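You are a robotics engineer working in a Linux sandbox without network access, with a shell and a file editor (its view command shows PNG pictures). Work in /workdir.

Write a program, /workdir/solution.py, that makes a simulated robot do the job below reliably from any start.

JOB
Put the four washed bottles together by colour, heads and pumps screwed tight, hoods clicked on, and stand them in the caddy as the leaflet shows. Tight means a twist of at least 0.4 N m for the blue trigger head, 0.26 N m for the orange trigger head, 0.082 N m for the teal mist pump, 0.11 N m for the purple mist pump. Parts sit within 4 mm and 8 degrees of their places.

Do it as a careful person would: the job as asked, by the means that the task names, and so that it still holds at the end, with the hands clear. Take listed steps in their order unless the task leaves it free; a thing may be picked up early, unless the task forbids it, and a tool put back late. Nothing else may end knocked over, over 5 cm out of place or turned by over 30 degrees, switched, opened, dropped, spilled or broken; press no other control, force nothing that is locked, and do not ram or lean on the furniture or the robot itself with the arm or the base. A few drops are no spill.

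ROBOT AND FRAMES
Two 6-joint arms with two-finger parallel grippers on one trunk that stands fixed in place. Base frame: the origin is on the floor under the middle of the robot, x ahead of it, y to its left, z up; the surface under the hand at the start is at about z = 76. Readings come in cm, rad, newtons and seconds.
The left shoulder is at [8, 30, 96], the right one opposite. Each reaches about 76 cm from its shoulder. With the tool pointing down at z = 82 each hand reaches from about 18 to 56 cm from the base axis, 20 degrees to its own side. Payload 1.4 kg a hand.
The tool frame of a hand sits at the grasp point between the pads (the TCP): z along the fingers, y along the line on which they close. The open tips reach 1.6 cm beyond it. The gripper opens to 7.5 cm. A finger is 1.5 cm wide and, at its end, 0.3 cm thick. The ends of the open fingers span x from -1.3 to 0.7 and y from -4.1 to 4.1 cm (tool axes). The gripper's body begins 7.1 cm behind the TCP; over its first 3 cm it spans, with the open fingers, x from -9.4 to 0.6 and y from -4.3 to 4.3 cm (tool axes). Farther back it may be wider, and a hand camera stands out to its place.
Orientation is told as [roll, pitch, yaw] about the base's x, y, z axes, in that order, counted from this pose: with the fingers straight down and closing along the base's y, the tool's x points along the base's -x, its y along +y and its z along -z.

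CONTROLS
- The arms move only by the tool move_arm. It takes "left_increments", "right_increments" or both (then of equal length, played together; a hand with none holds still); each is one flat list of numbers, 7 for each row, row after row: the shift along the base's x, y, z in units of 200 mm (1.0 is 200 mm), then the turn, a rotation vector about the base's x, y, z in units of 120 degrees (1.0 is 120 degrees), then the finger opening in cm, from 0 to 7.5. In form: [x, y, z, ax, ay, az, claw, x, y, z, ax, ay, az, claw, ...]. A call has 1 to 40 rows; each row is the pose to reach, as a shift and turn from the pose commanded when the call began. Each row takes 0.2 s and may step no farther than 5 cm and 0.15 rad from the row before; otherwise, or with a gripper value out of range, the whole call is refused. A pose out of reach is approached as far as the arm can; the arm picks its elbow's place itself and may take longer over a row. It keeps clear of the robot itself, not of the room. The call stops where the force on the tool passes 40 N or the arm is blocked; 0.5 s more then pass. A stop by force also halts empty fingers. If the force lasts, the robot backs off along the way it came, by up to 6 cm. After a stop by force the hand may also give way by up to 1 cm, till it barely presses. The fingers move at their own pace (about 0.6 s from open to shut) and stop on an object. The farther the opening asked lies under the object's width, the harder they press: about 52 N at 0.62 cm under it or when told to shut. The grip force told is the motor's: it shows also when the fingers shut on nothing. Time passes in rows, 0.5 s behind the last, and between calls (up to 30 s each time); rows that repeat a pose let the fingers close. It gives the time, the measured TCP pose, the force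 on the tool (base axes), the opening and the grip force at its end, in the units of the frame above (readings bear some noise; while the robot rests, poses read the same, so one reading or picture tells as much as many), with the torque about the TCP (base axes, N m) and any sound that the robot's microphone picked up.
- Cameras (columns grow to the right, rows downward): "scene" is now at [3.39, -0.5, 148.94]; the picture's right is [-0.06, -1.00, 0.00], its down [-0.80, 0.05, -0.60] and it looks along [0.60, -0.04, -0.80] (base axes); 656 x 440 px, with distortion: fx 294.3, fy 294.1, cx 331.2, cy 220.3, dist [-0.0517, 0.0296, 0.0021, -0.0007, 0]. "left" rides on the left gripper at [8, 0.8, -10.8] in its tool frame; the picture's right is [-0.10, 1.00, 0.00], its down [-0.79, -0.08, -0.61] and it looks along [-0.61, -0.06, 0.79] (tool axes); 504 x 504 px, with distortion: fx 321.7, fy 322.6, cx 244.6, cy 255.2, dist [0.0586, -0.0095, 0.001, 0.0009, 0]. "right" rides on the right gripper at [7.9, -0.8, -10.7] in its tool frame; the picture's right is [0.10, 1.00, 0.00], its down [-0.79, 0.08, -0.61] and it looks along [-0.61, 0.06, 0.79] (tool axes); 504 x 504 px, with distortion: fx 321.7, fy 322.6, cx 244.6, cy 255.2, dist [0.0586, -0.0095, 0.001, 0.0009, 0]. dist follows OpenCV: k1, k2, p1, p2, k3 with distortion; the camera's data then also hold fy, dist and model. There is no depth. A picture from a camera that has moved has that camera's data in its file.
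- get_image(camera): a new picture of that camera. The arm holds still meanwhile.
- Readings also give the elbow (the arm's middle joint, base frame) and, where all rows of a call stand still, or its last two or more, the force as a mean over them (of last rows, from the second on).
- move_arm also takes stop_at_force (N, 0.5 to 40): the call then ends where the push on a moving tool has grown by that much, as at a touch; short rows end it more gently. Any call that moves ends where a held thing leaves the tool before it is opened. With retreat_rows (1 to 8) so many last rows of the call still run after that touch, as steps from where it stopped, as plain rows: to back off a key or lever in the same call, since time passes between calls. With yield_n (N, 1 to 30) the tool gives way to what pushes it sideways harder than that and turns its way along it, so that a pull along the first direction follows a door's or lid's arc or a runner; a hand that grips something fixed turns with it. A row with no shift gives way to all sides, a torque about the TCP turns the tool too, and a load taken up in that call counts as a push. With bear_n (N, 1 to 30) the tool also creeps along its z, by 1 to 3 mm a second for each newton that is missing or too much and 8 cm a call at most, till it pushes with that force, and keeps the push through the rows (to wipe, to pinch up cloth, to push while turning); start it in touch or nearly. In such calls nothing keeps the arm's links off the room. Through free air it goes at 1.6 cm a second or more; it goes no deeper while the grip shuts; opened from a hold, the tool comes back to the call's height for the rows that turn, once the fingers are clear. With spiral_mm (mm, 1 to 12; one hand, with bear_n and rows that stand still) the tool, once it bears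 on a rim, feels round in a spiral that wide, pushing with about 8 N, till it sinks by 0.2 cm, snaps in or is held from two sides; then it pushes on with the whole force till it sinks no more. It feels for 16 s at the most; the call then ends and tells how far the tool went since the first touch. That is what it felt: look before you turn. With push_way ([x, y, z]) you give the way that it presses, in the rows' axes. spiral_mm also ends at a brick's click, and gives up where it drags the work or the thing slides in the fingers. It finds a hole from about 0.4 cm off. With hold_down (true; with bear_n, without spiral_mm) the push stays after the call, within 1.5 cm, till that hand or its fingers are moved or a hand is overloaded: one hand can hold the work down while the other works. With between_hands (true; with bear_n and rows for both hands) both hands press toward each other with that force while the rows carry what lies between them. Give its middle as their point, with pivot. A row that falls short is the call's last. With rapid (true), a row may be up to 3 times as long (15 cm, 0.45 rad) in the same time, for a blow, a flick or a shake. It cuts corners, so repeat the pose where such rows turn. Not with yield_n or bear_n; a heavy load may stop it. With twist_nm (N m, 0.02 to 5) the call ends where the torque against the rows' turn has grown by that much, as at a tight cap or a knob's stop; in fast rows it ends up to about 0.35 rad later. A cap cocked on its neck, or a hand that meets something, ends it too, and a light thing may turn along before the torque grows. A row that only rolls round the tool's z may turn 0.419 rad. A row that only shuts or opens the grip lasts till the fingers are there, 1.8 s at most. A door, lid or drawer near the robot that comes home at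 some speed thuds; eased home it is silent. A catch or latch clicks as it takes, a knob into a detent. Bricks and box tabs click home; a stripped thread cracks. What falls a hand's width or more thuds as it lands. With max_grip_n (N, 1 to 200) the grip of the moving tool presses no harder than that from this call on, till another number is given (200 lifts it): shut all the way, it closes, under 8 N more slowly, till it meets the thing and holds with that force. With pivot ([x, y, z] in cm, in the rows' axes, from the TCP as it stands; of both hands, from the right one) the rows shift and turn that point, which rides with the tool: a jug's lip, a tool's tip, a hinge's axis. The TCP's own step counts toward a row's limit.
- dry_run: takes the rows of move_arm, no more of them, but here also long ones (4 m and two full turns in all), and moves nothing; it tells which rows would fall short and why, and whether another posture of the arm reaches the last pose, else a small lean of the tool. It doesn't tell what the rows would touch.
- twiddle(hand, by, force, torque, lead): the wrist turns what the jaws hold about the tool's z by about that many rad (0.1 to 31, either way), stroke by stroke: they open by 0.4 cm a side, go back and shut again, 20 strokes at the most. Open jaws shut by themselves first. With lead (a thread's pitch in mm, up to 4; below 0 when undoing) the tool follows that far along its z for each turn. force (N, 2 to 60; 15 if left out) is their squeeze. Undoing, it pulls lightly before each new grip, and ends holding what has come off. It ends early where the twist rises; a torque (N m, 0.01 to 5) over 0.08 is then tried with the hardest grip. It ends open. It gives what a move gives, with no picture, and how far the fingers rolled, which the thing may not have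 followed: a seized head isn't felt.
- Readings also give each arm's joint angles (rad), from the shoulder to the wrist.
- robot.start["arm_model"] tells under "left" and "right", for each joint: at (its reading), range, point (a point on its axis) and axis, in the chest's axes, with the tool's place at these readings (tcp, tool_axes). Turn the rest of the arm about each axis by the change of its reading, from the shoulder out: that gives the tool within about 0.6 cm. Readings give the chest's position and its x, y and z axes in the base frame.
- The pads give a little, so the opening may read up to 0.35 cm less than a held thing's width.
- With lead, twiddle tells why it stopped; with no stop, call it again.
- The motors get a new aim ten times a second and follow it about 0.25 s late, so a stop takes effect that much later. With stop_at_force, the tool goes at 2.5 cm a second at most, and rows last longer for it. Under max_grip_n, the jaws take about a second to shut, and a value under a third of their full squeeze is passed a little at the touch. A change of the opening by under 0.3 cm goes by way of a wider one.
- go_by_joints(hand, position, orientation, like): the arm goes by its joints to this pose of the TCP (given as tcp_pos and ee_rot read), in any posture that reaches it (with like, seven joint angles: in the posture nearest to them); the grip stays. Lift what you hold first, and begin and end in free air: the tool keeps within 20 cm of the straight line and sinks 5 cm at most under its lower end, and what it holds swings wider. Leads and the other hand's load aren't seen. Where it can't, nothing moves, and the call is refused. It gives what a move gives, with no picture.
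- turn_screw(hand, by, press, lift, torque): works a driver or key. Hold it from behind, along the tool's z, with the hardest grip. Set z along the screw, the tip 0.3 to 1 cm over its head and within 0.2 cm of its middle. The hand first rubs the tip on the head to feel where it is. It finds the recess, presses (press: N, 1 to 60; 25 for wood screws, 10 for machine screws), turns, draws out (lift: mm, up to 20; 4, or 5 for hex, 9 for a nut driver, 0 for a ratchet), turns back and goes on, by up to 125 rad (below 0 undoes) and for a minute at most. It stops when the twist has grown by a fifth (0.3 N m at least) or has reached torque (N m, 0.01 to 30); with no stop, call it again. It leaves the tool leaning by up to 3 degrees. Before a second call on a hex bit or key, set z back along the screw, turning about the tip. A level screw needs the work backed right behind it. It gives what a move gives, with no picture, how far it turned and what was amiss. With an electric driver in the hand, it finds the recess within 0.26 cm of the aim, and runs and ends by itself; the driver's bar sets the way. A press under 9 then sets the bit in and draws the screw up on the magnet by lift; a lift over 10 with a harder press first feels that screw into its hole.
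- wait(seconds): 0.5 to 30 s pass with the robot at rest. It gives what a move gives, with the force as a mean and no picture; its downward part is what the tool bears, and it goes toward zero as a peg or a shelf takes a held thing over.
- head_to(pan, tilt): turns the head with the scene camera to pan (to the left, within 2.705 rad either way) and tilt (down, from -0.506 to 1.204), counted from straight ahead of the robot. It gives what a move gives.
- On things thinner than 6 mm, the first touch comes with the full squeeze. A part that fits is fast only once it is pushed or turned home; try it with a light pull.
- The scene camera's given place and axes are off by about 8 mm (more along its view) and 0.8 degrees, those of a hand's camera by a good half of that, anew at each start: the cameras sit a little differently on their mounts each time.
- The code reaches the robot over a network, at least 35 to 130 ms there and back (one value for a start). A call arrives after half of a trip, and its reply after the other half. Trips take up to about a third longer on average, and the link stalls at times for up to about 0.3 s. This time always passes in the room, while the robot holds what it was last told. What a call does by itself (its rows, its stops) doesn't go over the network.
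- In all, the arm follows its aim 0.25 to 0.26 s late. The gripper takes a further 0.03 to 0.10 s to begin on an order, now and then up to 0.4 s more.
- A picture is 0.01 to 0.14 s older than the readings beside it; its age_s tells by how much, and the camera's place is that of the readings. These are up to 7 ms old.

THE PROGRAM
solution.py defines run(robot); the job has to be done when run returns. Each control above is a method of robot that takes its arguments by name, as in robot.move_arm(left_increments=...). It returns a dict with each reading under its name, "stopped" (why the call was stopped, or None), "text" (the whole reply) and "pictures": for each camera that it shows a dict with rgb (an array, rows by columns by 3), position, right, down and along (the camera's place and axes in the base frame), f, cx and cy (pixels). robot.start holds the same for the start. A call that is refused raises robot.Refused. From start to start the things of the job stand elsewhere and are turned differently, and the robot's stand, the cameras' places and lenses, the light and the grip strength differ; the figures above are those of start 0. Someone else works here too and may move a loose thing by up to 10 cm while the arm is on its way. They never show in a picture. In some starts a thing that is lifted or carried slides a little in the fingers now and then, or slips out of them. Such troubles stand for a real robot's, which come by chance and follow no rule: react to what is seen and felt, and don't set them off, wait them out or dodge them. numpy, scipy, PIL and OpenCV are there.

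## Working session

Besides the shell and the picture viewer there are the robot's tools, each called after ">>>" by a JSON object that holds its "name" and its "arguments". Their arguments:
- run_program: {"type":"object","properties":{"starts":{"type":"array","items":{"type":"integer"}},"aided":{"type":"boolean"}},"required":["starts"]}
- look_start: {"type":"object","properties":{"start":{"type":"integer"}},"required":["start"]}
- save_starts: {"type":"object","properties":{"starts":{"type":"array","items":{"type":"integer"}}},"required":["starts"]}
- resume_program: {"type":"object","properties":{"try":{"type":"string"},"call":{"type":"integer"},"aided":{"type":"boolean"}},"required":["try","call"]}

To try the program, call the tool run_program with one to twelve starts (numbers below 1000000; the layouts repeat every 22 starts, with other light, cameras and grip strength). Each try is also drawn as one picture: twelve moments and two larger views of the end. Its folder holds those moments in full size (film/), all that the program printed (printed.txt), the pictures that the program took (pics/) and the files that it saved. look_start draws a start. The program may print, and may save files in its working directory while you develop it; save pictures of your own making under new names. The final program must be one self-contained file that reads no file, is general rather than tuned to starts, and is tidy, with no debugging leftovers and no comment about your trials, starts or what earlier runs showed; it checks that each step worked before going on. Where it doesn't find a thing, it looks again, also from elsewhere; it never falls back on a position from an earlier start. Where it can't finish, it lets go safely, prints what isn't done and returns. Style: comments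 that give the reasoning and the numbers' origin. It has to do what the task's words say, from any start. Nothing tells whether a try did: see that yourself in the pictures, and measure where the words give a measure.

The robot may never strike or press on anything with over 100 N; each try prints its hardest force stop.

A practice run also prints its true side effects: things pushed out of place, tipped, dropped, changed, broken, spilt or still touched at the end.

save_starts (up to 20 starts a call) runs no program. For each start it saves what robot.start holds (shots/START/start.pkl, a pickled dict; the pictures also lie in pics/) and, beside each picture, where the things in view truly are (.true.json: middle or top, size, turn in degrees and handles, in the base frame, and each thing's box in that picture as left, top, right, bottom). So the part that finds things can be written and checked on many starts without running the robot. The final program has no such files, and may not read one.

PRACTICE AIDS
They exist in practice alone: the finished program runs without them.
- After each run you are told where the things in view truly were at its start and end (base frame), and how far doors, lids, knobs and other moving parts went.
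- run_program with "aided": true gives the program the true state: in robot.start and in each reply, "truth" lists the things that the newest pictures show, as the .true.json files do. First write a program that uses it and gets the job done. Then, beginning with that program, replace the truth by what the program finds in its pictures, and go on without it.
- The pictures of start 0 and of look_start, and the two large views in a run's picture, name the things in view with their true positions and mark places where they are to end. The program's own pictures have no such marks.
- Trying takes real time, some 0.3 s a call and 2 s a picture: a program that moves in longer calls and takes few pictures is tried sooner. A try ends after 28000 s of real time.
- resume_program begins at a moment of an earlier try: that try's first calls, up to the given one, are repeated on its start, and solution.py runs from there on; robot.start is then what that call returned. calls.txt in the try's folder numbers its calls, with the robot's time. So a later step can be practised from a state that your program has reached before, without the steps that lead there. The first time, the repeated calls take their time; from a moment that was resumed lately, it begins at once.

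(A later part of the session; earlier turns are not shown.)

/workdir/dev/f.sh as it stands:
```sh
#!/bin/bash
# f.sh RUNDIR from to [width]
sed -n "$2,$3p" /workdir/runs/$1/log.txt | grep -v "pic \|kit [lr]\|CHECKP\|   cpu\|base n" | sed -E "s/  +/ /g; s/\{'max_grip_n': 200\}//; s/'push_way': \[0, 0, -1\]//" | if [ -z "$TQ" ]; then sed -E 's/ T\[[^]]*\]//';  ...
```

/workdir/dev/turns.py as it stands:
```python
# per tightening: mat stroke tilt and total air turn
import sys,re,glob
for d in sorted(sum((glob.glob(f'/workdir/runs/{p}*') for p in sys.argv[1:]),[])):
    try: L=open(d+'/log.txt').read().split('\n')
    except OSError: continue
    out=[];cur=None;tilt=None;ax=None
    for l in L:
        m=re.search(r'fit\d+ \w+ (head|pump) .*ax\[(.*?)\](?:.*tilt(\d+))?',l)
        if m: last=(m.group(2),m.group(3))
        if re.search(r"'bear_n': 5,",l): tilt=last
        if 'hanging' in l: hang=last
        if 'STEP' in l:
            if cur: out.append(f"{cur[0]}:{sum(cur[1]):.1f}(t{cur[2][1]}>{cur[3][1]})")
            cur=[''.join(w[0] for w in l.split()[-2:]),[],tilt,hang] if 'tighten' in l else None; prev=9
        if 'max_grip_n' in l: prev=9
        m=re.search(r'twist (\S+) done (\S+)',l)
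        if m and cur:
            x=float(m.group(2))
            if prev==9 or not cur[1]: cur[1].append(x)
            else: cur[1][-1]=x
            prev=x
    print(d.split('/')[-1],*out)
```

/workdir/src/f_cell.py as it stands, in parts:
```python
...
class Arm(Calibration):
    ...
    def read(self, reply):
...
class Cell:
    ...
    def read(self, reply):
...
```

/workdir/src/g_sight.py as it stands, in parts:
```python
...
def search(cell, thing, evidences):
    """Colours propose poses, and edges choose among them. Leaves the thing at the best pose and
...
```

>>> {"name": "run_program", "arguments": {"starts": [61,62,63,64,65,66], "aided": true}}

```text
start 61: the program ran to its end; ended at 1536 s after 816 calls; force stops 0; side effects: none; picture: runs/030_start61/film.png
truly, at the start (base frame, cm): blue sprayer body middle [34.5, -1.9, 82.4], turned -142.0 degrees; teal mister body middle [31.2, 14.7, 81.0], turned 157.0 degrees; purple mister body middle [57.1, 19.7, 81.0], turned -114.0 degrees; orange sprayer body middle [50.6, 31.9, 82.4], turned -162.0 degrees; blue trigger head middle [48.0, -27.9, 79.0], turned -80.0 degrees; orange trigger head middle [50.4, -37.0, 84.7], turned 0.0 degrees; teal mist pump middle [40.5, -25.0, 82.6], turned -90.0 degrees; purple mist pump middle [40.5, -32.0, 82.6], turned -90.0 degrees; teal spray hood middle [29.7, -20.2, 77.8], turned 59.0 degrees; purple spray hood middle [30.8, -33.3, 77.8], turned 169.0 degrees; brown work mat middle [42.5, -5.0, 81.3], turned -90.0 degrees; bottle caddy middle [44.5, -5.0, 78.4], turned -90.0 degrees; bottle leaflet middle [68.5, -20.0, 89.3], turned -90.0 degrees; left bench drawer middle [44.8, 18.0, 63.3], slid to 0.0 (shut 0.0, open 31.0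); right bench drawer middle [44.8, -44.0, 63.3], slid to 0.0 (shut 0.0, open 31.0)
truly, at the end (base frame, cm): blue sprayer body middle [44.6, 5.1, 83.2], turned -98.0 degrees; teal mister body middle [44.6, -2.3, 81.8], turned 170.0 degrees; purple mister body middle [44.6, -7.9, 81.8], turned -68.0 degrees; orange sprayer body middle [44.6, -15.3, 83.2], turned 179.0 degrees; blue trigger head middle [44.6, 5.7, 85.8], turned -90.0 degrees; orange trigger head middle [44.6, -14.7, 85.8], turned -90.0 degrees; teal mist pump middle [44.6, -2.3, 83.3], turned 101.0 degrees; purple mist pump middle [44.6, -7.9, 83.3], turned -71.0 degrees; teal spray hood middle [44.6, -2.3, 87.7], turned 137.0 degrees; purple spray hood middle [44.6, -7.9, 87.7], turned -115.0 degrees; blue gym shorts middle [45.7, 67.9, 79.5], its own corners (two of the hem, then the upper outer ends) [[46.9, 72.2, 76.1], [35.3, 71.5, 76.1], [34.1, 60.6, 76.5], [48.7, 58.1, 76.2]], the middle of its top edge [38.3, 65.3, 76.2], 18% lying open
truly, parts that move: left bench drawer slides from 0 (shut) to 310 (open) mm: 0 at the start, 0 to 0 on the way, 0 at the end; right bench drawer slides from 0 (shut) to 310 (open) mm: 0 at the start, 0 to 0 on the way, 0 at the end; kitchen scale tare button slides from 0 (shut) to 2 (open) mm: -0 at the start, -0 to -0 on the way, -0 at the end; soap pump slides from 0 (shut) to 13 (open) mm: -0 at the start, -0 to -0 on the way, -0 at the end
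the blue head lies otherwise than it seemed; trying again
All four bottles stand finished in the caddy.

start 62: the program ran to its end; ended at 1444 s after 798 calls; force stops 0; side effects: none; picture: runs/030_start62/film.png
truly, at the start (base frame, cm): blue sprayer body middle [39.3, 43.9, 78.8], turned 167.0 degrees; teal mister body middle [39.2, 19.8, 81.0], turned 28.0 degrees; purple mister body middle [34.0, 4.8, 81.0], turned 142.0 degrees; orange sprayer body middle [54.4, 27.3, 82.4], turned -32.0 degrees; blue trigger head middle [54.7, -24.1, 79.0], turned -14.0 degrees; orange trigger head middle [45.1, -41.7, 79.0], turned -116.0 degrees; teal mist pump middle [40.5, -25.0, 82.6], turned -90.0 degrees; purple mist pump middle [40.5, -32.0, 82.6], turned -90.0 degrees; teal spray hood middle [29.4, -23.8, 77.8], turned 66.0 degrees; purple spray hood middle [36.0, -27.7, 77.8], turned 104.0 degrees; bottle caddy middle [44.5, -5.0, 78.4], turned -90.0 degrees; brown work mat middle [42.5, -5.0, 81.3], turned -90.0 degrees; bottle leaflet middle [68.5, -20.0, 89.3], turned -90.0 degrees; right bench drawer middle [44.8, -44.0, 63.3], slid to 0.0 (shut 0.0, open 31.0); left bench drawer middle [44.8, 18.0, 63.3], slid to 0.0 (shut 0.0, open 31.0)
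truly, at the end (base frame, cm): blue sprayer body middle [44.5, 5.1, 83.2], turned -24.0 degrees; teal mister body middle [44.5, -2.3, 81.8], turned 26.0 degrees; purple mister body middle [44.6, -7.8, 81.8], turned 145.0 degrees; orange sprayer body middle [44.4, -15.4, 83.2], turned 92.0 degrees; blue trigger head middle [44.5, 5.7, 85.8], turned -90.0 degrees; orange trigger head middle [44.4, -14.7, 85.8], turned -90.0 degrees; teal mist pump middle [44.5, -2.3, 83.3], turned -50.0 degrees; purple mist pump middle [44.6, -7.8, 83.3], turned 45.0 degrees; teal spray hood middle [44.5, -2.3, 87.7], turned -52.0 degrees; purple spray hood middle [44.6, -7.8, 87.7], turned 125.0 degrees; blue gym shorts middle [45.7, 67.9, 79.5], its own corners (two of the hem, then the upper outer ends) [[46.9, 72.2, 76.1], [35.3, 71.5, 76.1], [34.1, 60.6, 76.5], [48.7, 58.1, 76.2]], the middle of its top edge [38.3, 65.3, 76.2], 18% lying open
truly, parts that move: right bench drawer slides from 0 (shut) to 310 (open) mm: 0 at the start, 0 to 0 on the way, 0 at the end; left bench drawer slides from 0 (shut) to 310 (open) mm: 0 at the start, 0 to 0 on the way, 0 at the end; kitchen scale tare button slides from 0 (shut) to 2 (open) mm: -0 at the start, -0 to -0 on the way, -0 at the end
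the blue body is not where it was; trying again
the left arm stopped on its way: out of reach; trying again
All four bottles stand finished in the caddy.

start 63: the program ran to its end; ended at 1447 s after 840 calls; force stops 0; side effects: none; picture: runs/030_start63/film.png
truly, at the start (base frame, cm): blue sprayer body middle [51.6, 20.4, 82.4], turned 36.0 degrees; teal mister body middle [42.8, 17.7, 81.0], turned 11.0 degrees; purple mister body middle [47.3, 0.2, 81.0], turned 0.0 degrees; orange sprayer body middle [38.8, -5.3, 82.4], turned 48.0 degrees; blue trigger head middle [60.4, -30.0, 84.7], turned 0.0 degrees; orange trigger head middle [56.3, -42.2, 79.0], turned 107.0 degrees; teal mist pump middle [50.5, -30.0, 82.6], turned -90.0 degrees; purple mist pump middle [50.5, -37.0, 82.6], turned -90.0 degrees; teal spray hood middle [43.6, -22.5, 77.8], turned 156.0 degrees; purple spray hood middle [43.8, -32.4, 77.8], turned 38.0 degrees; left bench drawer middle [54.8, 13.0, 63.3], slid to 0.0 (shut 0.0, open 31.0); blue gym shorts middle [55.7, 62.9, 79.5], its own corners (two of the hem, then the upper outer ends) [[56.9, 67.2, 76.1], [45.2, 66.5, 76.1], [44.0, 55.6, 76.5], [58.6, 53.1, 76.2]], the middle of its top edge [48.3, 60.3, 76.2], 18% lying open; right bench drawer middle [54.8, -49.0, 63.3], slid to 0.0 (shut 0.0, open 31.0); sponge middle [75.0, 43.0, 77.6]; bottle caddy middle [54.5, -10.0, 78.4], turned -90.0 degrees
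truly, at the end (base frame, cm): blue sprayer body middle [54.5, 0.2, 83.2], turned -30.0 degrees; teal mister body middle [54.5, -7.2, 81.8], turned 137.0 degrees; purple mister body middle [54.5, -12.7, 81.8], turned -135.0 degrees; orange sprayer body middle [45.7, -15.1, 79.4], turned -160.0 degrees; blue trigger head middle [54.5, 0.8, 85.8], turned -90.0 degrees; orange trigger head middle [46.1, -18.1, 79.1], turned 20.0 degrees; teal mist pump middle [54.5, -7.2, 83.3], turned 6.0 degrees; purple mist pump middle [54.5, -12.7, 83.3], turned 41.0 degrees; teal spray hood middle [54.5, -7.2, 87.7], turned 72.0 degrees; purple spray hood middle [54.5, -12.7, 87.7], turned -176.0 degrees; brown work mat middle [52.5, -10.0, 81.3], turned -90.0 degrees; bottle caddy middle [54.5, -10.0, 78.4], turned -90.0 degrees; bottle leaflet middle [78.5, -25.0, 89.3], turned -90.0 degrees; left bench drawer middle [54.8, 13.0, 63.3], slid to 0.0 (shut 0.0, open 31.0); right bench drawer middle [54.8, -49.0, 63.3], slid to 0.0 (shut 0.0, open 31.0); blue gym shorts middle [55.7, 62.9, 79.5], its own corners (two of the hem, then the upper outer ends) [[56.9, 67.2, 76.1], [45.2, 66.5, 76.1], [44.0, 55.6, 76.5], [58.6, 53.1, 76.2]], the middle of its top edge [48.3, 60.3, 76.2], 18% lying open
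truly, parts that move: left bench drawer slides from 0 (shut) to 310 (open) mm: 0 at the start, 0 to 0 on the way, 0 at the end; right bench drawer slides from 0 (shut) to 310 (open) mm: 0 at the start, 0 to 0 on the way, 0 at the end; kitchen scale tare button slides from 0 (shut) to 2 (open) mm: -0 at the start, -0 to -0 on the way, -0 at the end
the orange body slipped in the fingers; trying again
the orange body is not where it was; trying again
the orange bottle slipped in the fingers; trying again
neither a grasp nor a push frees the orange bottle; trying again
neither a grasp nor a push frees the orange bottle; trying again
neither a grasp nor a push frees the orange bottle; trying again
neither a grasp nor a push frees the orange bottle; trying again
neither a grasp nor a push frees the orange bottle; trying again
neither a grasp nor a push frees the orange bottle; trying again
neither a grasp nor a push frees the orange bottle; trying again
dev stop: failure cap

start 64: the program ran to its end; ended at 1334 s after 762 calls; force stops 0; side effects: none; picture: runs/030_start64/film.png
truly, at the start (base frame, cm): blue sprayer body middle [42.6, 5.6, 82.4], turned -128.0 degrees; teal mister body middle [40.3, 22.2, 81.0], turned 114.0 degrees; purple mister body middle [41.8, 15.7, 81.0], turned -169.0 degrees; orange sprayer body middle [59.5, 23.1, 82.4], turned 173.0 degrees; blue trigger head middle [60.4, -20.0, 84.7], turned 0.0 degrees; orange trigger head middle [39.3, -41.0, 83.1], turned 177.0 degrees; teal mist pump middle [50.5, -20.0, 82.6], turned -90.0 degrees; purple mist pump middle [50.5, -27.0, 82.6], turned -90.0 degrees; teal spray hood middle [38.9, -13.3, 77.8], turned 130.0 degrees; purple spray hood middle [44.5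, -30.2, 77.8], turned 73.0 degrees; left bench drawer middle [54.8, 23.0, 63.3], slid to 0.0 (shut 0.0, open 31.0); right bench drawer middle [54.8, -39.0, 63.3], slid to 0.0 (shut 0.0, open 31.0); brown work mat middle [52.5, 0.0, 81.3], turned -90.0 degrees; bottle caddy middle [54.5, 0.0, 78.4], turned -90.0 degrees; bottle leaflet middle [78.5, -15.0, 89.3], turned -90.0 degrees
truly, at the end (base frame, cm): blue sprayer body middle [54.7, 10.0, 83.2], turned -65.0 degrees; teal mister body middle [54.7, 2.8, 81.8], turned 142.0 degrees; purple mister body middle [54.5, -3.0, 81.8], turned 144.0 degrees; orange sprayer body middle [54.4, -10.2, 83.2], turned 85.0 degrees; blue trigger head middle [54.7, 10.6, 85.8], turned -89.0 degrees; orange trigger head middle [54.4, -9.6, 85.8], turned -89.0 degrees; teal mist pump middle [54.7, 2.8, 83.3], turned 94.0 degrees; purple mist pump middle [54.5, -3.0, 83.3], turned -145.0 degrees; teal spray hood middle [54.7, 2.8, 87.7], turned -7.0 degrees; purple spray hood middle [54.5, -3.0, 87.7], turned -116.0 degrees; blue gym shorts middle [55.7, 72.9, 79.5], its own corners (two of the hem, then the upper outer ends) [[56.9, 77.2, 76.1], [45.2, 76.5, 76.1], [44.0, 65.6, 76.5], [58.6, 63.1, 76.2]], the middle of its top edge [48.3, 70.3, 76.2], 18% lying open
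truly, parts that move: left bench drawer slides from 0 (shut) to 310 (open) mm: 0 at the start, 0 to 0 on the way, 0 at the end; right bench drawer slides from 0 (shut) to 310 (open) mm: 0 at the start, 0 to 0 on the way, 0 at the end
the blue bottle does not go into its hole; trying again
All four bottles stand finished in the caddy.

start 65: the program ran to its end; ended at 1168 s after 661 calls; force stops 0; side effects: none; picture: runs/030_start65/film.png
truly, at the start (base frame, cm): blue sprayer body middle [62.2, 7.0, 82.4], turned 156.0 degrees; teal mister body middle [36.5, -6.5, 81.0], turned 11.0 degrees; purple mister body middle [33.3, 15.1, 81.0], turned -118.0 degrees; orange sprayer body middle [40.9, 31.1, 82.4], turned -1.0 degrees; blue trigger head middle [55.4, -25.0, 84.7], turned 0.0 degrees; orange trigger head middle [52.8, -36.3, 79.0], turned -49.0 degrees; teal mist pump middle [45.5, -25.0, 82.6], turned -90.0 degrees; purple mist pump middle [45.5, -32.0, 82.6], turned -90.0 degrees; teal spray hood middle [34.1, -22.9, 77.8], turned -18.0 degrees; purple spray hood middle [38.5, -26.9, 77.8], turned -122.0 degrees; brown work mat middle [47.5, -5.0, 81.3], turned -90.0 degrees; bottle caddy middle [49.5, -5.0, 78.4], turned -90.0 degrees; left bench drawer middle [49.8, 18.0, 63.3], slid to 0.0 (shut 0.0, open 31.0); right bench drawer middle [49.8, -44.0, 63.3], slid to 0.0 (shut 0.0, open 31.0); bottle leaflet middle [73.5, -20.0, 89.3], turned -90.0 degrees; sponge middle [70.0, 48.0, 77.6]
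truly, at the end (base frame, cm): blue sprayer body middle [49.4, 5.1, 83.2], turned 61.0 degrees; teal mister body middle [49.6, -2.1, 81.8], turned -11.0 degrees; purple mister body middle [49.4, -7.9, 81.8], turned 93.0 degrees; orange sprayer body middle [49.5, -15.3, 83.2], turned -68.0 degrees; blue trigger head middle [49.4, 5.7, 85.8], turned -90.0 degrees; orange trigger head middle [49.5, -14.7, 85.8], turned -90.0 degrees; teal mist pump middle [49.6, -2.1, 83.3], turned -170.0 degrees; purple mist pump middle [49.4, -7.9, 83.3], turned -116.0 degrees; teal spray hood middle [49.6, -2.1, 87.7], turned 47.0 degrees; purple spray hood middle [49.4, -7.9, 87.7], turned 150.0 degrees; blue gym shorts middle [50.7, 67.9, 79.5], its own corners (two of the hem, then the upper outer ends) [[51.9, 72.2, 76.1], [40.2, 71.5, 76.1], [39.0, 60.6, 76.5], [53.6, 58.1, 76.2]], the middle of its top edge [43.3, 65.3, 76.2], 18% lying open
truly, parts that move: left bench drawer slides from 0 (shut) to 310 (open) mm: 0 at the start, 0 to 0 on the way, 0 at the end; right bench drawer slides from 0 (shut) to 310 (open) mm: 0 at the start, 0 to 0 on the way, 0 at the end; kitchen scale tare button slides from 0 (shut) to 2 (open) mm: -0 at the start, -0 to -0 on the way, -0 at the end
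the blue body lies otherwise than it seemed; trying again
All four bottles stand finished in the caddy.

start 66: the program ran to its end; ended at 1099 s after 577 calls; force stops 0; side effects: none; picture: runs/030_start66/film.png
truly, at the start (base frame, cm): blue sprayer body middle [42.0, 21.7, 82.4], turned -70.0 degrees; teal mister body middle [34.8, 6.4, 81.0], turned -31.0 degrees; purple mister body middle [41.7, 35.1, 81.0], turned -114.0 degrees; orange sprayer body middle [49.7, 36.5, 82.4], turned 51.0 degrees; blue trigger head middle [55.4, -20.0, 84.7], turned 0.0 degrees; orange trigger head middle [58.9, -29.9, 78.1], turned 24.0 degrees; teal mist pump middle [45.5, -20.0, 82.6], turned -90.0 degrees; purple mist pump middle [45.5, -27.0, 82.6], turned -90.0 degrees; teal spray hood middle [35.6, -13.3, 77.8], turned 3.0 degrees; purple spray hood middle [33.3, -23.3, 77.8], turned 51.0 degrees; left bench drawer middle [49.8, 23.0, 63.3], slid to 0.0 (shut 0.0, open 31.0); right bench drawer middle [49.8, -39.0, 63.3], slid to 0.0 (shut 0.0, open 31.0); brown work mat middle [47.5, 0.0, 81.3], turned -90.0 degrees; bottle caddy middle [49.5, 0.0, 78.4], turned -90.0 degrees; bottle leaflet middle [73.5, -15.0, 89.3], turned -90.0 degrees; sponge middle [70.0, 53.0, 77.6]
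truly, at the end (base frame, cm): blue sprayer body middle [49.7, 10.3, 83.2], turned 93.0 degrees; teal mister body middle [49.8, 3.0, 81.8], turned -158.0 degrees; purple mister body middle [38.4, -13.0, 81.0], turned 140.0 degrees; orange sprayer body middle [49.7, 36.6, 82.4], turned 51.0 degrees; blue trigger head middle [49.6, 10.9, 85.8], turned -88.0 degrees; orange trigger head middle [56.6, -30.5, 79.0], turned 63.0 degrees; teal mist pump middle [49.8, 3.0, 83.3], turned -22.0 degrees; purple mist pump middle [38.4, -13.0, 82.5], turned -145.0 degrees; teal spray hood middle [49.8, 3.0, 87.7], turned 131.0 degrees; purple spray hood middle [38.3, -13.0, 87.0], turned 53.0 degrees; right bench drawer middle [49.8, -39.0, 63.3], slid to 0.0 (shut 0.0, open 31.0); bottle leaflet middle [73.5, -15.0, 89.3], turned -90.0 degrees; brown work mat middle [47.6, 0.1, 81.3], turned -90.0 degrees; bottle caddy middle [49.7, 0.1, 78.4], turned -90.0 degrees; grey tray middle [71.0, -55.0, 77.1], turned -178.0 degrees; blue gym shorts middle [50.7, 72.9, 79.5], its own corners (two of the hem, then the upper outer ends) [[51.9, 77.2, 76.1], [40.2, 76.5, 76.1], [39.0, 65.6, 76.5], [53.6, 63.1, 76.2]], the middle of its top edge [43.3, 70.3, 76.2], 18% lying open
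truly, parts that move: left bench drawer slides from 0 (shut) to 310 (open) mm: 0 at the start, 0 to 0 on the way, 0 at the end; right bench drawer slides from 0 (shut) to 310 (open) mm: 0 at the start, 0 to 0 on the way, 0 at the end; kitchen scale tare button slides from 0 (shut) to 2 (open) mm: -0 at the start, -0 to -0 on the way, -0 at the end
the teal bottle slipped in the fingers; trying again
the teal bottle slipped in the fingers; trying again
the purple hood slipped in the fingers; trying again
neither a grasp nor a push frees the purple hood; trying again
neither a grasp nor a push frees the purple hood; trying again
neither a grasp nor a push frees the orange head; trying again
neither a grasp nor a push frees the orange head; trying again
the orange head is caught on something; trying again
neither a grasp nor a push frees the purple hood; trying again
neither a grasp nor a push frees the purple hood; trying again
dev stop: failure cap
```

```bash
cd /workdir; python dev/turns.py 030; grep -n "HOOK\|FAILED\|BUG\|PUSH" runs/030_*/log.txt | cut -c10-190
```

```text
030_start61 tp:4.0(t3>2) pp:4.9(t0>1) bh:6.9(t5>1) oh:8.1(t2>1)
030_start62 tp:5.0(t4>6) pp:5.3(t4>4) bh:7.6(t1>4) oh:6.9(t2>4)
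030_start63 tp:4.7(t1>2) pp:4.9(t1>3) bh:6.6(t0>2) oh:0.0(t0>1) oh:0.0(t0>1) oh:0.0(t0>1) oh:0.0(t0>1) oh:0.0(t0>1) oh:0.0(t0>1) oh:0.0(t0>1)
030_start64 tp:4.9(t1>0) pp:5.0(t1>1) bh:6.9(t1>1) oh:8.0(t4>3)
030_start65 tp:4.7(t0>1) pp:5.0(t1>1) bh:6.8(t0>2) oh:7.0(t1>4)
030_start66 tp:4.9(t0>2) pp:4.9(t1>1) bh:7.8(t0>2)
start61/log.txt:164:   HOOK cock teal pump 6.0 [3, 3]
start61/log.txt:394:   PUSH blue head right [ -1.23 -22.37  78.07] [ 0.03 -0.01 -1.  ] [ 2.27 -7.67  0.  ] [  4.13 -29.98  78.65] [-0.91 -0.35 -0.23]
start61/log.txt:439:   PUSH blue head right [  0.09 -27.91  77.76] [ 0.14 -0.49 -0.86] [-0.47  2.96  0.  ] [  2.28 -26.87  78.63] [-0.61  0.75 -0.24]
start61/log.txt:454:   FAILED the blue head lies otherwise than it seemed
start61/log.txt:473:   PUSH blue head right [  2.95 -29.19  78.76] [ 0.29 -0.03 -0.96] [-2.19  2.05  0.  ] [  1.51 -26.31  78.58] [-0.64  0.73 -0.21]
start61/log.txt:994:   HOOK cock blue head 6.0 [5, 5]
start62/log.txt:167:   HOOK cock teal pump 3.0 [4, 4]
start62/log.txt:425:   HOOK cock purple pump 4.5 [4, 4]
start62/log.txt:682:   FAILED the blue body is not where it was
start62/log.txt:923:   HOOK cock blue head 3.0 [1, 1]
start62/log.txt:1134:   FAILED the left arm stopped on its way: out of reach
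start62/log.txt:1249:   HOOK cock orange head 4.5 [2, 2]
start63/log.txt:989:   HOOK drop orange body [-13.43  -2.68  85.66]
start63/log.txt:993:   FAILED the orange body slipped in the fingers
start63/log.txt:1166:   PUSH orange body right [-14.78 -30.18  78.62] [ 0.73 -0.05 -0.69] [-0.14  5.    0.  ] [-12.67 -23.71  76.6 ] [0. 0. 1.]
start63/log.txt:1199:   PUSH orange body right [ -9.74 -21.47  78.18] [ 0.7  -0.32 -0.64] [-3.93 -5.8   0.  ] [-13.22 -30.12  76.6 ] [0. 0. 1.]
start63/log.txt:1235:   PUSH orange body right [-16.9  -27.67  77.88] [ 0.49 -0.4  -0.77] [ 3.95 -0.63  0.  ] [-12.65 -31.09  76.6 ] [-0. -0.  1.]
start63/log.txt:1255:   PUSH orange body right [-16.33 -29.2   77.52] [ 0.67  0.19 -0.72] [ 2.64 -3.01  0.  ] [-11.04 -32.74  76.6 ] [ 0. -0.  1.]
start63/log.txt:1293:   FAILED the orange body is not where it was
start63/log.txt:1348:   HOOK drop orange bottle [-10.32  -5.69  96.69]
start63/log.txt:1352:   FAILED the orange bottle slipped in the fingers
start63/log.txt:1428:   FAILED neither a grasp nor a push frees the orange bottle
start63/log.txt:1434:   FAILED neither a grasp nor a push frees the orange bottle
start63/log.txt:1440:   FAILED neither a grasp nor a push frees the orange bottle
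start63/log.txt:1446:   FAILED neither a grasp nor a push frees the orange bottle
start63/log.txt:1452:   FAILED neither a grasp nor a push frees the orange bottle
start63/log.txt:1458:   FAILED neither a grasp nor a push frees the orange bottle
start63/log.txt:1464:   FAILED neither a grasp nor a push frees the orange bottle
start64/log.txt:920:   FAILED the blue bottle does not go into its hole
start65/log.txt:67:   HOOK swivel teal pump True [ -1.02  -0.02  -0.67  -0.03 -44.44  -0.  ]
start65/log.txt:340:   HOOK swivel purple pump True [-0.02 -0.    0.03  0.14  0.24 -0.  ]
start65/log.txt:562:   FAILED the blue body lies otherwise than it seemed
start65/log.txt:634:   HOOK swivel blue head True [ 0.    0.   -0.03 -0.06 -0.22  0.  ]
start66/log.txt:198:   HOOK drop teal bottle [-10.73  -1.72  88.15]
start66/log.txt:202:   FAILED the teal bottle slipped in the fingers
start66/log.txt:308:   HOOK drop teal bottle [ -5.06 -20.72  95.83]
start66/log.txt:312:   FAILED the teal bottle slipped in the fingers
start66/log.txt:563:   HOOK drop purple hood [-11.27 -13.1   92.91]
start66/log.txt:567:   FAILED the purple hood slipped in the fingers
start66/log.txt:582:   FAILED neither a grasp nor a push frees the purple hood
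start66/log.txt:588:   FAILED neither a grasp nor a push frees the purple hood
start66/log.txt:655:   PUSH orange head right [ 13.41 -33.59  78.16] [ 0.5  -0.36 -0.79] [-3.53  3.54  0.  ] [  7.47 -30.72  78.34] [ 0.85 -0.53  0.03]
start66/log.txt:937:   FAILED neither a grasp nor a push frees the orange head
start66/log.txt:943:   PUSH orange head right [  9.65 -37.65  79.3 ] [ 0.43  0.53 -0.73] [4.06 4.42 0.  ] [  8.54 -29.99  78.78] [ 0.98  0.13 -0.18]
start66/log.txt:980:   FAILED neither a grasp nor a push frees the orange head
start66/log.txt:1036:   FAILED the orange head is caught on something
start66/log.txt:1043:   FAILED neither a grasp nor a push frees the purple hood
start66/log.txt:1049:   FAILED neither a grasp nor a push frees the purple hood
```

```bash
cd /workdir; cat > dev/seats.py <<'E'
import sys,re,glob,numpy as np
for d in sorted(sum((glob.glob(f'/workdir/runs/{p}*') for p in sys.argv[1:]),[])):
    try: L=open(d+'/log.txt').read().split('\n')
    except OSError: continue
    out=[];hops=0
    for k,l in enumerate(L):
        if 'STEP' in l: what=''.join(w[0] for w in l.split()[3:5])
        if 'SEAT' in l:
            hops+=1
            z=float(re.findall(r'[-\d.]+',l)[-1])
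            if z<(8.52 if z<10 else 11.32):
                T=eval(re.search(r'T(\[.*?\])',L[k-1]).group(1)); F=eval(re.search(r'F(\[.*?\])',L[k-1]).group(1))
                out.append(f"{what}:h{hops},T{np.hypot(*T[:2]):.2f},F{F[2]:.0f}{'R' if 'max_grip' in L[k+1] else ''}"); hops=0
    print(d.split('/')[-1][4:],*out)
E
python dev/seats.py 026 027 029 030
```

```text
start22 tp:h1,T0.22,F6 pp:h1,T0.19,F7 bh:h1,T0.33,F9 oh:h1,T0.32,F5
start23 tp:h1,T0.05,F4 pp:h1,T0.17,F9 oh:h1,T0.24,F5
start27 tp:h1,T0.04,F1 pp:h1,T0.16,F6 bh:h1,T0.15,F4 oh:h1,T0.21,F4
start28 tp:h1,T0.05,F6 pp:h1,T0.04,F4 bh:h1,T0.26,F5 oh:h1,T0.15,F5
start30 tp:h1,T0.07,F5 pp:h1,T0.09,F5 bh:h1,T0.19,F3 oh:h1,T0.20,F4
start34 tp:h1,T0.07,F5 pp:h1,T0.06,F5 bh:h1,T0.28,F6 oh:h1,T0.22,F4
start45 tp:h1,T0.20,F8 pp:h1,T0.04,F4 oh:h1,T0.20,F5R bh:h6,T0.14,F2R
start46 tp:h1,T0.04,F4 pp:h1,T0.06,F6 bh:h1,T0.26,F6R oh:h1,T0.14,F4R
start47 tp:h1,T0.13,F5 pp:h1,T0.06,F6 bh:h1,T0.28,F6R oh:h1,T0.38,F7R
start48 tp:h1,T0.16,F7 pp:h1,T0.10,F6 bh:h1,T0.39,F10R oh:h1,T0.25,F6R
start49 tp:h1,T0.22,F8 pp:h1,T0.03,F6 bh:h1,T0.19,F5R oh:h1,T0.61,F12R
start51 tp:h1,T0.16,F7 pp:h1,T0.08,F5 bh:h1,T0.20,F5R oh:h2,T0.16,F6R
start53 tp:h1,T0.09,F8 pp:h1,T0.05,F7 bh:h1,T0.33,F11R oh:h3,T0.26,F5R
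start54 tp:h1,T0.09,F6 pp:h1,T0.15,F8 bh:h1,T0.21,F4R oh:h1,T0.22,F4R
start55 tp:h1,T0.17,F7 pp:h1,T0.15,F7 bh:h1,T0.47,F5R oh:h1,T0.06,F3R
start58 tp:h1,T0.08,F6 pp:h1,T0.17,F8 bh:h1,T0.19,F4R oh:h1,T0.69,F7R
start59 tp:h1,T0.06,F6 pp:h1,T0.04,F5 bh:h1,T0.09,F6R oh:h8,T0.41,F6R
start60 tp:h1,T0.07,F5 pp:h1,T0.09,F6 oh:h1,T0.16,F6R
start61 tp:h1,T0.20,F8 pp:h1,T0.08,F3 bh:h1,T0.51,F4R oh:h1,T0.28,F7R
start62 tp:h1,T0.18,F5 pp:h1,T0.02,F6 bh:h1,T0.14,F4R oh:h1,T0.21,F3R
start63 tp:h1,T0.11,F5 pp:h1,T0.05,F3 bh:h1,T0.41,F9R oh:h6,T0.35,F4R
start64 tp:h1,T0.16,F8 pp:h1,T0.09,F5 bh:h1,T0.64,F10R oh:h1,T0.22,F4R
start65 tp:h1,T0.11,F6 pp:h1,T0.13,F8 bh:h1,T0.23,F5R oh:h1,T0.30,F4R
start66 tp:h1,T0.03,F5R pp:h1,T0.10,F6 bh:h1,T0.32,F10R
```

```bash
cd /workdir; dev/f.sh 030_start66 648 700 200 | grep -v " n2 p"; echo ...; dev/f.sh 030_start66 915 1037 200 | grep -v " n2 p"; grep -n CHECKP runs/030_start66/log.txt | tail -22 | tr '\n' ' '
```

```text
 #365 t662.4 r n1 p[55.45, -20.17, 90.8] F[0.4, -0.3, 0.4] o1.74/51.9  
 #366 t667.0 r n11 p[55.51, -20.16, 100.73] F[-6.4, -2.2, -2.4] o1.74/52.0 {'stop_at_force': 25} 
 fit82 blue head n312 sup0.86 d[-0.02 0. 0.08] r[ 0.4 0.3 -0.5] -> [ 6.33 -20.04 96.75] ax[ 0.02 -0. 1. ] TRUE err[-0.23 -0.03 0.1 ] tilt0
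 OUTLOOK 16.32172066588508 15.392775363614378 1
 PUSH orange head right [ 13.41 -33.59 78.16] [ 0.5 -0.36 -0.79] [-3.53 3.54 0. ] [ 7.47 -30.72 78.34] [ 0.85 -0.53 0.03]
 #368 t680.0 r n8 p[56.83, -27.75, 103.0] F[-8.2, -1.9, -3.5] o1.74/51.4 
 #370 t682.0 r n6 p[59.66, -29.77, 94.63] F[5.7, 0.7, 0.6] o1.74/52.5 
 fit83 blue head n293 sup0.97 d[ 0. -0.01 0.01] r[-0.3 -0.1 -0.1] -> [ 10.78 -30.61 90.5 ] ax[-0.05 0.14 0.99] TRUE err[-0.17 0. -0.01] tilt9
 #374 t685.8 r n3 p[61.78, -31.46, 91.36] F[0.0, -1.0, 0.2] o1.74/52.1 {'stop_at_force': 20} 
 #375 t688.4 r n6 p[58.65, -28.09, 91.24] F[4.9, 0.3, 0.8] o1.74/51.5 {'stop_at_force': 12} 
 #376 t689.8 r n3 p[59.69, -29.19, 91.18] F[-6.2, -0.8, -1.8] o1.74/51.4 {'stop_at_force': 20} 
 #377 t692.1 r n5 p[57.77, -28.05, 94.43] F[1.1, 0.2, -1.4] o1.74/51.5 {'stop_at_force': 25} 
 fit84 blue head n274 sup0.94 d[-0.01 0.01 -0. ] r[ 0. -0.2 0.1] -> [ 8.98 -29.04 90.26] ax[-0.05 0.15 0.99] TRUE err[-0.17 0.06 -0.06] tilt10
 fit85 orange head n27 sup0.66 d[-0.06 0.55 -0.02] r[-0.4 3.5 5.4] -> [ 7.29 -30.38 78.45] ax[ 0.89 -0.45 -0.02] TRUE err[-0.94 0.97 -0.67] tilt102
 orange head search 1 [-0.06 -0.06 -0.06]
 #379 t702.3 r n40 p[45.64, -49.29, 85.83] F[-2.5, 0.6, 1.6] o1.74/51.9 
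 #380 t703.2 r n1 p[45.43, -49.26, 84.74] F[2.7, -0.2, -1.3] o1.74/52.0 
 #382 t707.0 r n14 p[53.72, -32.95, 98.27] F[-0.1, -0.2, -1.0] o1.74/51.3 
 orange head search 2 [0.93 0.93 0.88]
 STEP screw the blue head on
 #384 t718.6 r n32 p[36.09, -33.71, 103.31] F[-3.4, 0.2, -2.2] o1.74/52.3 
 fit86 blue head n311 sup0.94 d[ 0.01 -0.02 -0. ] r[-0.2 0.2 0.2] -> [-13.02 -34.03 99.04] ax[ 0.01 -0. 1. ] TRUE err[ 0.02 0.1 -0.03] tilt1
 #386 t724.8 l n26 p[50.86, -5.98, 106.0] F[-5.2, 3.3, -2.8] o7.48/0.0 
 #387 t726.6 l n6 p[39.54, -20.77, 106.48] F[-1.4, 2.1, -0.6] o7.48/0.1 
 fit87 blue body n210 sup0.88 d[0.01 0.22 0.12] r[0.4 0.3 0. ] -> [-12.97 -33.91 76.72] ax[ 0.01 -0.01 1. ] TRUE err[-0.04 0.05 0.19] tilt0
 fit88 blue head n312 sup0.95 d[-0.07 0.07 0.19] r[-0. 0. 0.] -> [-13.1 -33.95 99.22] ax[ 0.01 -0. 1. ] TRUE err[-0.05 0.17 0.16] tilt1
 fit89 blue head n225 sup0.85 d[ 0.08 -0.04 0.11] r[-0.4 -0.4 -0.4] -> [-12.93 -34.08 99.15] ax[0. 0.01 1. ] TRUE err[0.14 0.03 0.07] tilt1
 COMPARE 2 (0.1, 1.5) [ 0.02 -0.01 0.07 -0.28 -0.25 -0.15] [0.04 0.05 0.05 0.25 0.22 0.34]
...
 fit115 blue bottle n391 sup0.94 d[-0.01 0.05 -0.01] r[0.7 0. 0.1] -> [ 0.07 10.35 77.6 ] ax[-0.01 -0.02 1. ] TRUE err[13.34 33.11 -1.73] tilt0
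 fit116 blue bottle n175 sup0.93 d[-0.03 0.11 -0.05] r[0.4 0.2 0. ] -> [ 0.02 10.37 77.56] ax[-0. -0.02 1. ] TRUE err[13.31 33.15 -1.77] tilt0
 COMPARE 2 (0.1, 1.5) [-0.01 0.07 -0.02 0.52 0.1 0.09] [0.03 0.05 0.03 0.23 0.22 0.25]
 #515 t956.0 l n1 p[49.63, 10.17, 91.55] F[2.5, -0.6, 1.3] o3.92/0.1  
 #516 t957.6 l n5 p[49.6, 13.14, 94.88] F[6.0, -0.9, -0.9] o3.92/0.0 
 fit117 blue bottle n304 sup0.91 d[0.01 0.03 0.15] r[ 0.4 -0. 0.3] -> [ 0.03 10.27 77.55] ax[ 0. -0.01 1. ] TRUE err[13.34 33.12 -1.77] tilt0
 fit118 blue bottle n223 sup0.86 d[-0.01 0.14 0.19] r[ 0.1 -0.2 -0.1] -> [ 0.05 10.37 77.59] ax[-0. -0. 1.] TRUE err[13.33 33.26 -1.74] tilt0
 STEP screw the orange head on
 #519 t963.3 l n22 p[25.7, 54.64, 107.82] F[-1.0, -1.6, -2.8] o3.92/0.2 
 #520 t969.0 r n25 p[56.79, -31.78, 90.9] F[-3.5, 2.6, 0.1] o3.96/0.0 
 #521 t971.2 r n8 p[57.06, -38.94, 81.75] F[-0.4, -0.3, 1.5] o3.96/0.0 
 fit119 orange head n221 sup0.83 d[ 0.53 -0.06 -0.26] r[ 1.1 12. -3.7] -> [ 8.65 -30.96 78.78] ax[ 0.85 -0.5 -0.18] TRUE err[-0.16 0.13 0.4 ] tilt102
 OUTLOOK 10.927001054305151 inf 11
 FAILED neither a grasp nor a push frees the orange head
 STEP screw the orange head on
 OUTLOOK 11.780833777994877 12.254242268877496 5
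 PUSH orange head right [ 9.65 -37.65 79.3 ] [ 0.43 0.53 -0.73] [4.06 4.42 0. ] [ 8.54 -29.99 78.78] [ 0.98 0.13 -0.18]
 #523 t992.8 r n6 p[54.39, -43.05, 91.18] F[-4.9, 4.2, 1.2] o3.96/0.2 
 #524 t993.8 r n1 p[54.33, -43.13, 91.11] F[-2.2, 2.9, -0.6] o0.0/35.3  
 fit120 orange head n108 sup0.73 d[ 0. -0. 0.18] r[0.2 0.3 1.7] -> [ 8.61 -31.03 78.98] ax[ 0.86 -0.48 -0.18] TRUE err[-0.21 -0. 0.6 ] tilt102
 fit121 orange head n113 sup0.75 d[0.03 0.02 0.13] r[0.9 1.8 3.1] -> [ 8.62 -31.06 79. ] ax[ 0.87 -0.45 -0.21] TRUE err[-0.19 -0.09 0.69] tilt102
 fit122 orange head n112 sup0.97 d[ 0.1 0.16 -0.14] r[ 20.2 -10.8 -3.1] -> [ 8.73 -30.85 78.68] ax[ 0.85 -0.48 -0.19] TRUE err[-0.16 0.16 0.08] tilt102
 #526 t995.5 r n4 p[56.92, -40.4, 83.13] F[0.7, 0.1, 0.6] o0.0/35.1 
 fit123 orange head n166 sup0.89 d[0.11 0. 0.04] r[ 0.3 -0.2 -0.6] -> [ 8.85 -30.82 78.57] ax[ 0.85 -0.49 -0.19] TRUE err[-0.04 0.21 -0.03] tilt102
 #531 t1000.3 r n3 p[58.69, -37.77, 79.71] F[-1.6, -0.3, 0.2] o0.0/35.4 {'stop_at_force': 20} 
 #532 t1003.4 r n7 p[62.94, -33.51, 79.64] F[5.1, -3.5, -1.6] o0.0/34.9 {'stop_at_force': 12} 
 #533 t1004.6 r n3 p[62.66, -33.77, 79.34] F[2.1, -0.6, -0.3] o0.0/35.6 {'stop_at_force': 20} 
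 #534 t1007.1 r n5 p[60.63, -36.48, 82.84] F[5.0, -1.9, -0.6] o0.0/35.3 {'stop_at_force': 25} 
 fit124 orange head n49 sup0.43 d[0.28 0.23 0.01] r[-0.2 -0. 3.8] -> [ 8.84 -29.93 78.79] ax[ 0.96 0.2 -0.18] TRUE err[ 0.2 -0.25 0.41] tilt102
 orange head search 1 [-0.06 -0.06 -0.06]
 #536 t1012.1 r n16 p[25.66, -54.68, 107.76] F[2.1, -1.7, 2.0] o0.0/35.1 
 #538 t1017.0 r n20 p[52.67, -39.76, 97.27] F[-3.4, 2.0, -1.4] o0.0/35.2 
 orange head search 2 [0.98 0.71 0.62]
 #540 t1020.0 r n5 p[56.68, -32.31, 90.01] F[6.2, -0.6, 0.9] o0.0/34.8 
 #542 t1025.3 r n22 p[56.88, -29.96, 90.2] F[-0.7, 0.2, -0.3] o0.0/35.4 
 fit125 orange head n229 sup0.95 d[ 0. -0.05 0.02] r[-1.2 -0.6 -0.9] -> [ 8.82 -30.96 78.68] ax[ 0.87 -0.45 -0.21] TRUE err[-0.07 -0.03 0.1 ] tilt102
 OUTLOOK 11.182028911031058 inf 1
 FAILED neither a grasp nor a push frees the orange head
 STEP screw the orange head on
 PICK orange head right tube m1.3 op+0.6 z-7.2 | tilt74 az42 p[ 2.4 -28.3 80.2] lw0.44
 #544 t1041.7 r n15 p[45.79, -34.15, 86.27] F[0.3, -0.8, 0.1] o0.0/35.6 
 #545 t1042.7 r n1 p[45.68, -34.18, 86.15] F[-0.4, 0.5, 0.9] o1.0/0.0  
 fit126 orange head n184 sup0.98 d[ 0.09 0.12 -0.05] r[-0.3 0.7 -0.4] -> [ 8.93 -30.81 78.52] ax[ 0.86 -0.45 -0.22] TRUE err[ 0.04 0.13 -0.03] tilt102
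 #547 t1044.3 r n4 p[49.63, -30.57, 80.83] F[-2.8, -0.1, 1.3] o1.0/0.0 
 fit127 orange head n72 sup0.95 d[-0.04 -0.01 -0.2 ] r[-0.1 0.4 0.1] -> [ 8.89 -30.82 78.38] ax[ 0.86 -0.45 -0.23] TRUE err[ 0.01 0.12 -0.16] tilt102
 #551 t1048.1 r n3 p[52.88, -27.76, 79.28] F[-2.4, -2.1, 2.6] o1.0/0.0 {'stop_at_force': 20} 
 #553 t1050.1 r n1 p[52.95, -27.63, 79.25] F[-2.0, -0.9, 1.8] o0.28/52.4  
 #554 t1052.3 r n8 p[51.71, -28.14, 79.3] F[0.0, 0.7, -1.3] o0.28/52.0 {'stop_at_force': 20} 
 lag [-0.11 0.04 0.23 -0.01 -0.02 0.01] [ 0. 0.7 -1.3]
 #555 t1055.0 r n11 p[50.18, -28.62, 79.75] F[0.0, 1.0, -1.3] o0.28/52.4 {'stop_at_force': 20} 
 lag [-0.06 -0.02 0. 0.01 0.01 -0. ] [ 0. 1. -1.3]
 #556 t1056.8 r n6 p[51.03, -29.4, 79.73] F[-3.9, 1.6, 1.8] o0.28/51.8 {'stop_at_force': 20} 
 lag [-0.17 -0.02 -0.07 0. -0. -0. ] [-3.9 1.6 1.8]
 #557 t1058.2 r n4 p[51.15, -29.15, 79.89] F[-2.6, -1.5, 2.8] o0.28/51.7 {'stop_at_force': 20} 
 lag [ 0.25 -0.05 -0.42 -0.02 0.01 -0.02] [-2.6 -1.5 2.8]
 #558 t1062.6 r n19 p[50.18, -29.62, 79.91] F[-9.8, 1.1, 4.7] o0.28/52.0 {'stop_at_force': 20} 
 lag [ 0.25 -0.13 0.09 -0.01 -0.03 0.01] [-9.8 1.1 4.7]
 #559 t1067.4 r n21 p[49.5, -30.79, 79.96] F[2.6, -5.3, -2.6] o0.28/52.1 {'stop_at_force': 20} 
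 lag [-0. 0.33 0.7 0.04 -0. -0. ] [ 2.6 -5.3 -2.6]
 #560 t1068.8 r n3 p[49.83, -30.58, 81.38] F[4.7, -6.6, -4.1] o0.28/51.8 {'stop_at_force': 20} 
 lag [-0.28 0.15 0.18 0. 0.02 -0. ] [ 4.7 -6.6 -4.1]
 #561 t1070.2 r n3 p[49.63, -30.37, 82.13] F[-7.2, 2.8, -2.8] o0.28/52.0 {'stop_at_force': 20} 
 lag [-0.07 0.01 0.21 0. -0. 0. ] [-7.2 2.8 -2.8]
 #562 t1071.5 r n3 p[48.38, -30.48, 82.81] F[4.2, -3.7, -2.2] o0.28/52.5 {'stop_at_force': 20} 
 lag [-0.14 -0.28 -0.6 -0.02 0.01 0. ] [ 4.2 -3.7 -2.2]
 #563 t1073.0 r n4 p[48.13, -30.76, 82.69] F[9.3, 1.0, -0.6] o0.28/50.8 {'stop_at_force': 20} 
 lag [-1.17 -0.44 -0.61 -0.04 0.06 0.02] [ 9.3 1. -0.6]
 #564 t1074.2 r n3 p[48.14, -30.75, 82.76] F[8.0, -2.6, -3.4] o0.28/51.8 {'stop_at_force': 25} 
 #565 t1075.5 r n3 p[48.94, -30.5, 81.96] F[-5.7, 3.9, 1.5] o0.28/51.5 {'stop_at_force': 25} 
 #566 t1076.9 r n4 p[49.48, -30.44, 81.56] F[-0.8, -3.0, 1.7] o0.28/51.7 {'stop_at_force': 25} 
 #567 t1078.3 r n4 p[49.76, -30.79, 79.74] F[-0.1, 0.2, 0.1] o0.28/51.8 {'stop_at_force': 25} 
 #568 t1082.5 r n18 p[50.29, -29.67, 79.57] F[3.7, -3.3, -2.1] o0.28/51.7 {'stop_at_force': 25} 
 #569 t1086.9 r n19 p[51.2, -29.05, 79.99] F[3.6, -1.7, -3.8] o0.28/52.4 {'stop_at_force': 25} 
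 #570 t1088.2 r n4 p[51.18, -29.42, 79.81] F[-0.7, 0.5, -0.3] o0.28/51.7 {'stop_at_force': 25} 
 #571 t1090.0 r n6 p[50.01, -28.64, 79.71] F[3.6, -1.2, -3.5] o0.28/51.8 {'stop_at_force': 25} 
 #572 t1092.8 r n11 p[51.8, -28.06, 79.46] F[-3.3, 0.3, 3.0] o0.28/52.2 {'stop_at_force': 25} 
 #573 t1094.8 r n7 p[53.03, -27.71, 79.32] F[0.8, -0.9, -0.6] o0.28/51.3 {'stop_at_force': 25} 
 #574 t1095.8 r n1 p[53.0, -27.71, 79.24] F[0.1, -0.6, -0.9] o0.94/0.1  
 #575 t1097.4 r n5 p[49.86, -30.57, 80.5] F[2.0, -0.7, -1.9] o0.94/0.0 
 fit128 orange head n97 sup0.78 d[ 0.11 0.06 -0.01] r[ 0.9 -0.8 -0.6] -> [ 9.27 -30.76 78.52] ax[ 0.87 -0.46 -0.2 ] TRUE err[ 0.18 0.09 -0.08] tilt102
 fit129 orange head n102 sup0.93 d[ 0.04 0.11 -0.15] r[3. 1. 0.9] -> [ 9.2 -30.8 78.5] ax[ 0.87 -0.43 -0.24] TRUE err[ 0.11 -0.01 -0.03] tilt102
 FAILED the orange head is caught on something
490:CHECKPOINT s9 call 267 529:CHECKPOINT s10 call 294 568:CHECKPOINT f3 call 319 580:CHECKPOINT s11 call 324 583:CHECKPOINT f4 call 324 586:CHECKPOINT s12 call 324 589:CHECKPOINT f5 call 324 592:CHECKPOINT s13 call 324 683:CHECKPOINT s14 call 383 737:CHECKPOINT s15 call 404 778:CHECKPOINT s16 call 430 848:CHECKPOINT s17 call 475 929:CHECKPOINT s18 call 518 938:CHECKPOINT f6 call 522 941:CHECKPOINT s19 call 522 981:CHECKPOINT f7 call 543 984:CHECKPOINT s20 call 543 1037:CHECKPOINT f8 call 576 1041:CHECKPOINT s21 call 577 1044:CHECKPOINT f9 call 577 1047:CHECKPOINT s22 call 577 1050:CHECKPOINT f10 call 577 
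```

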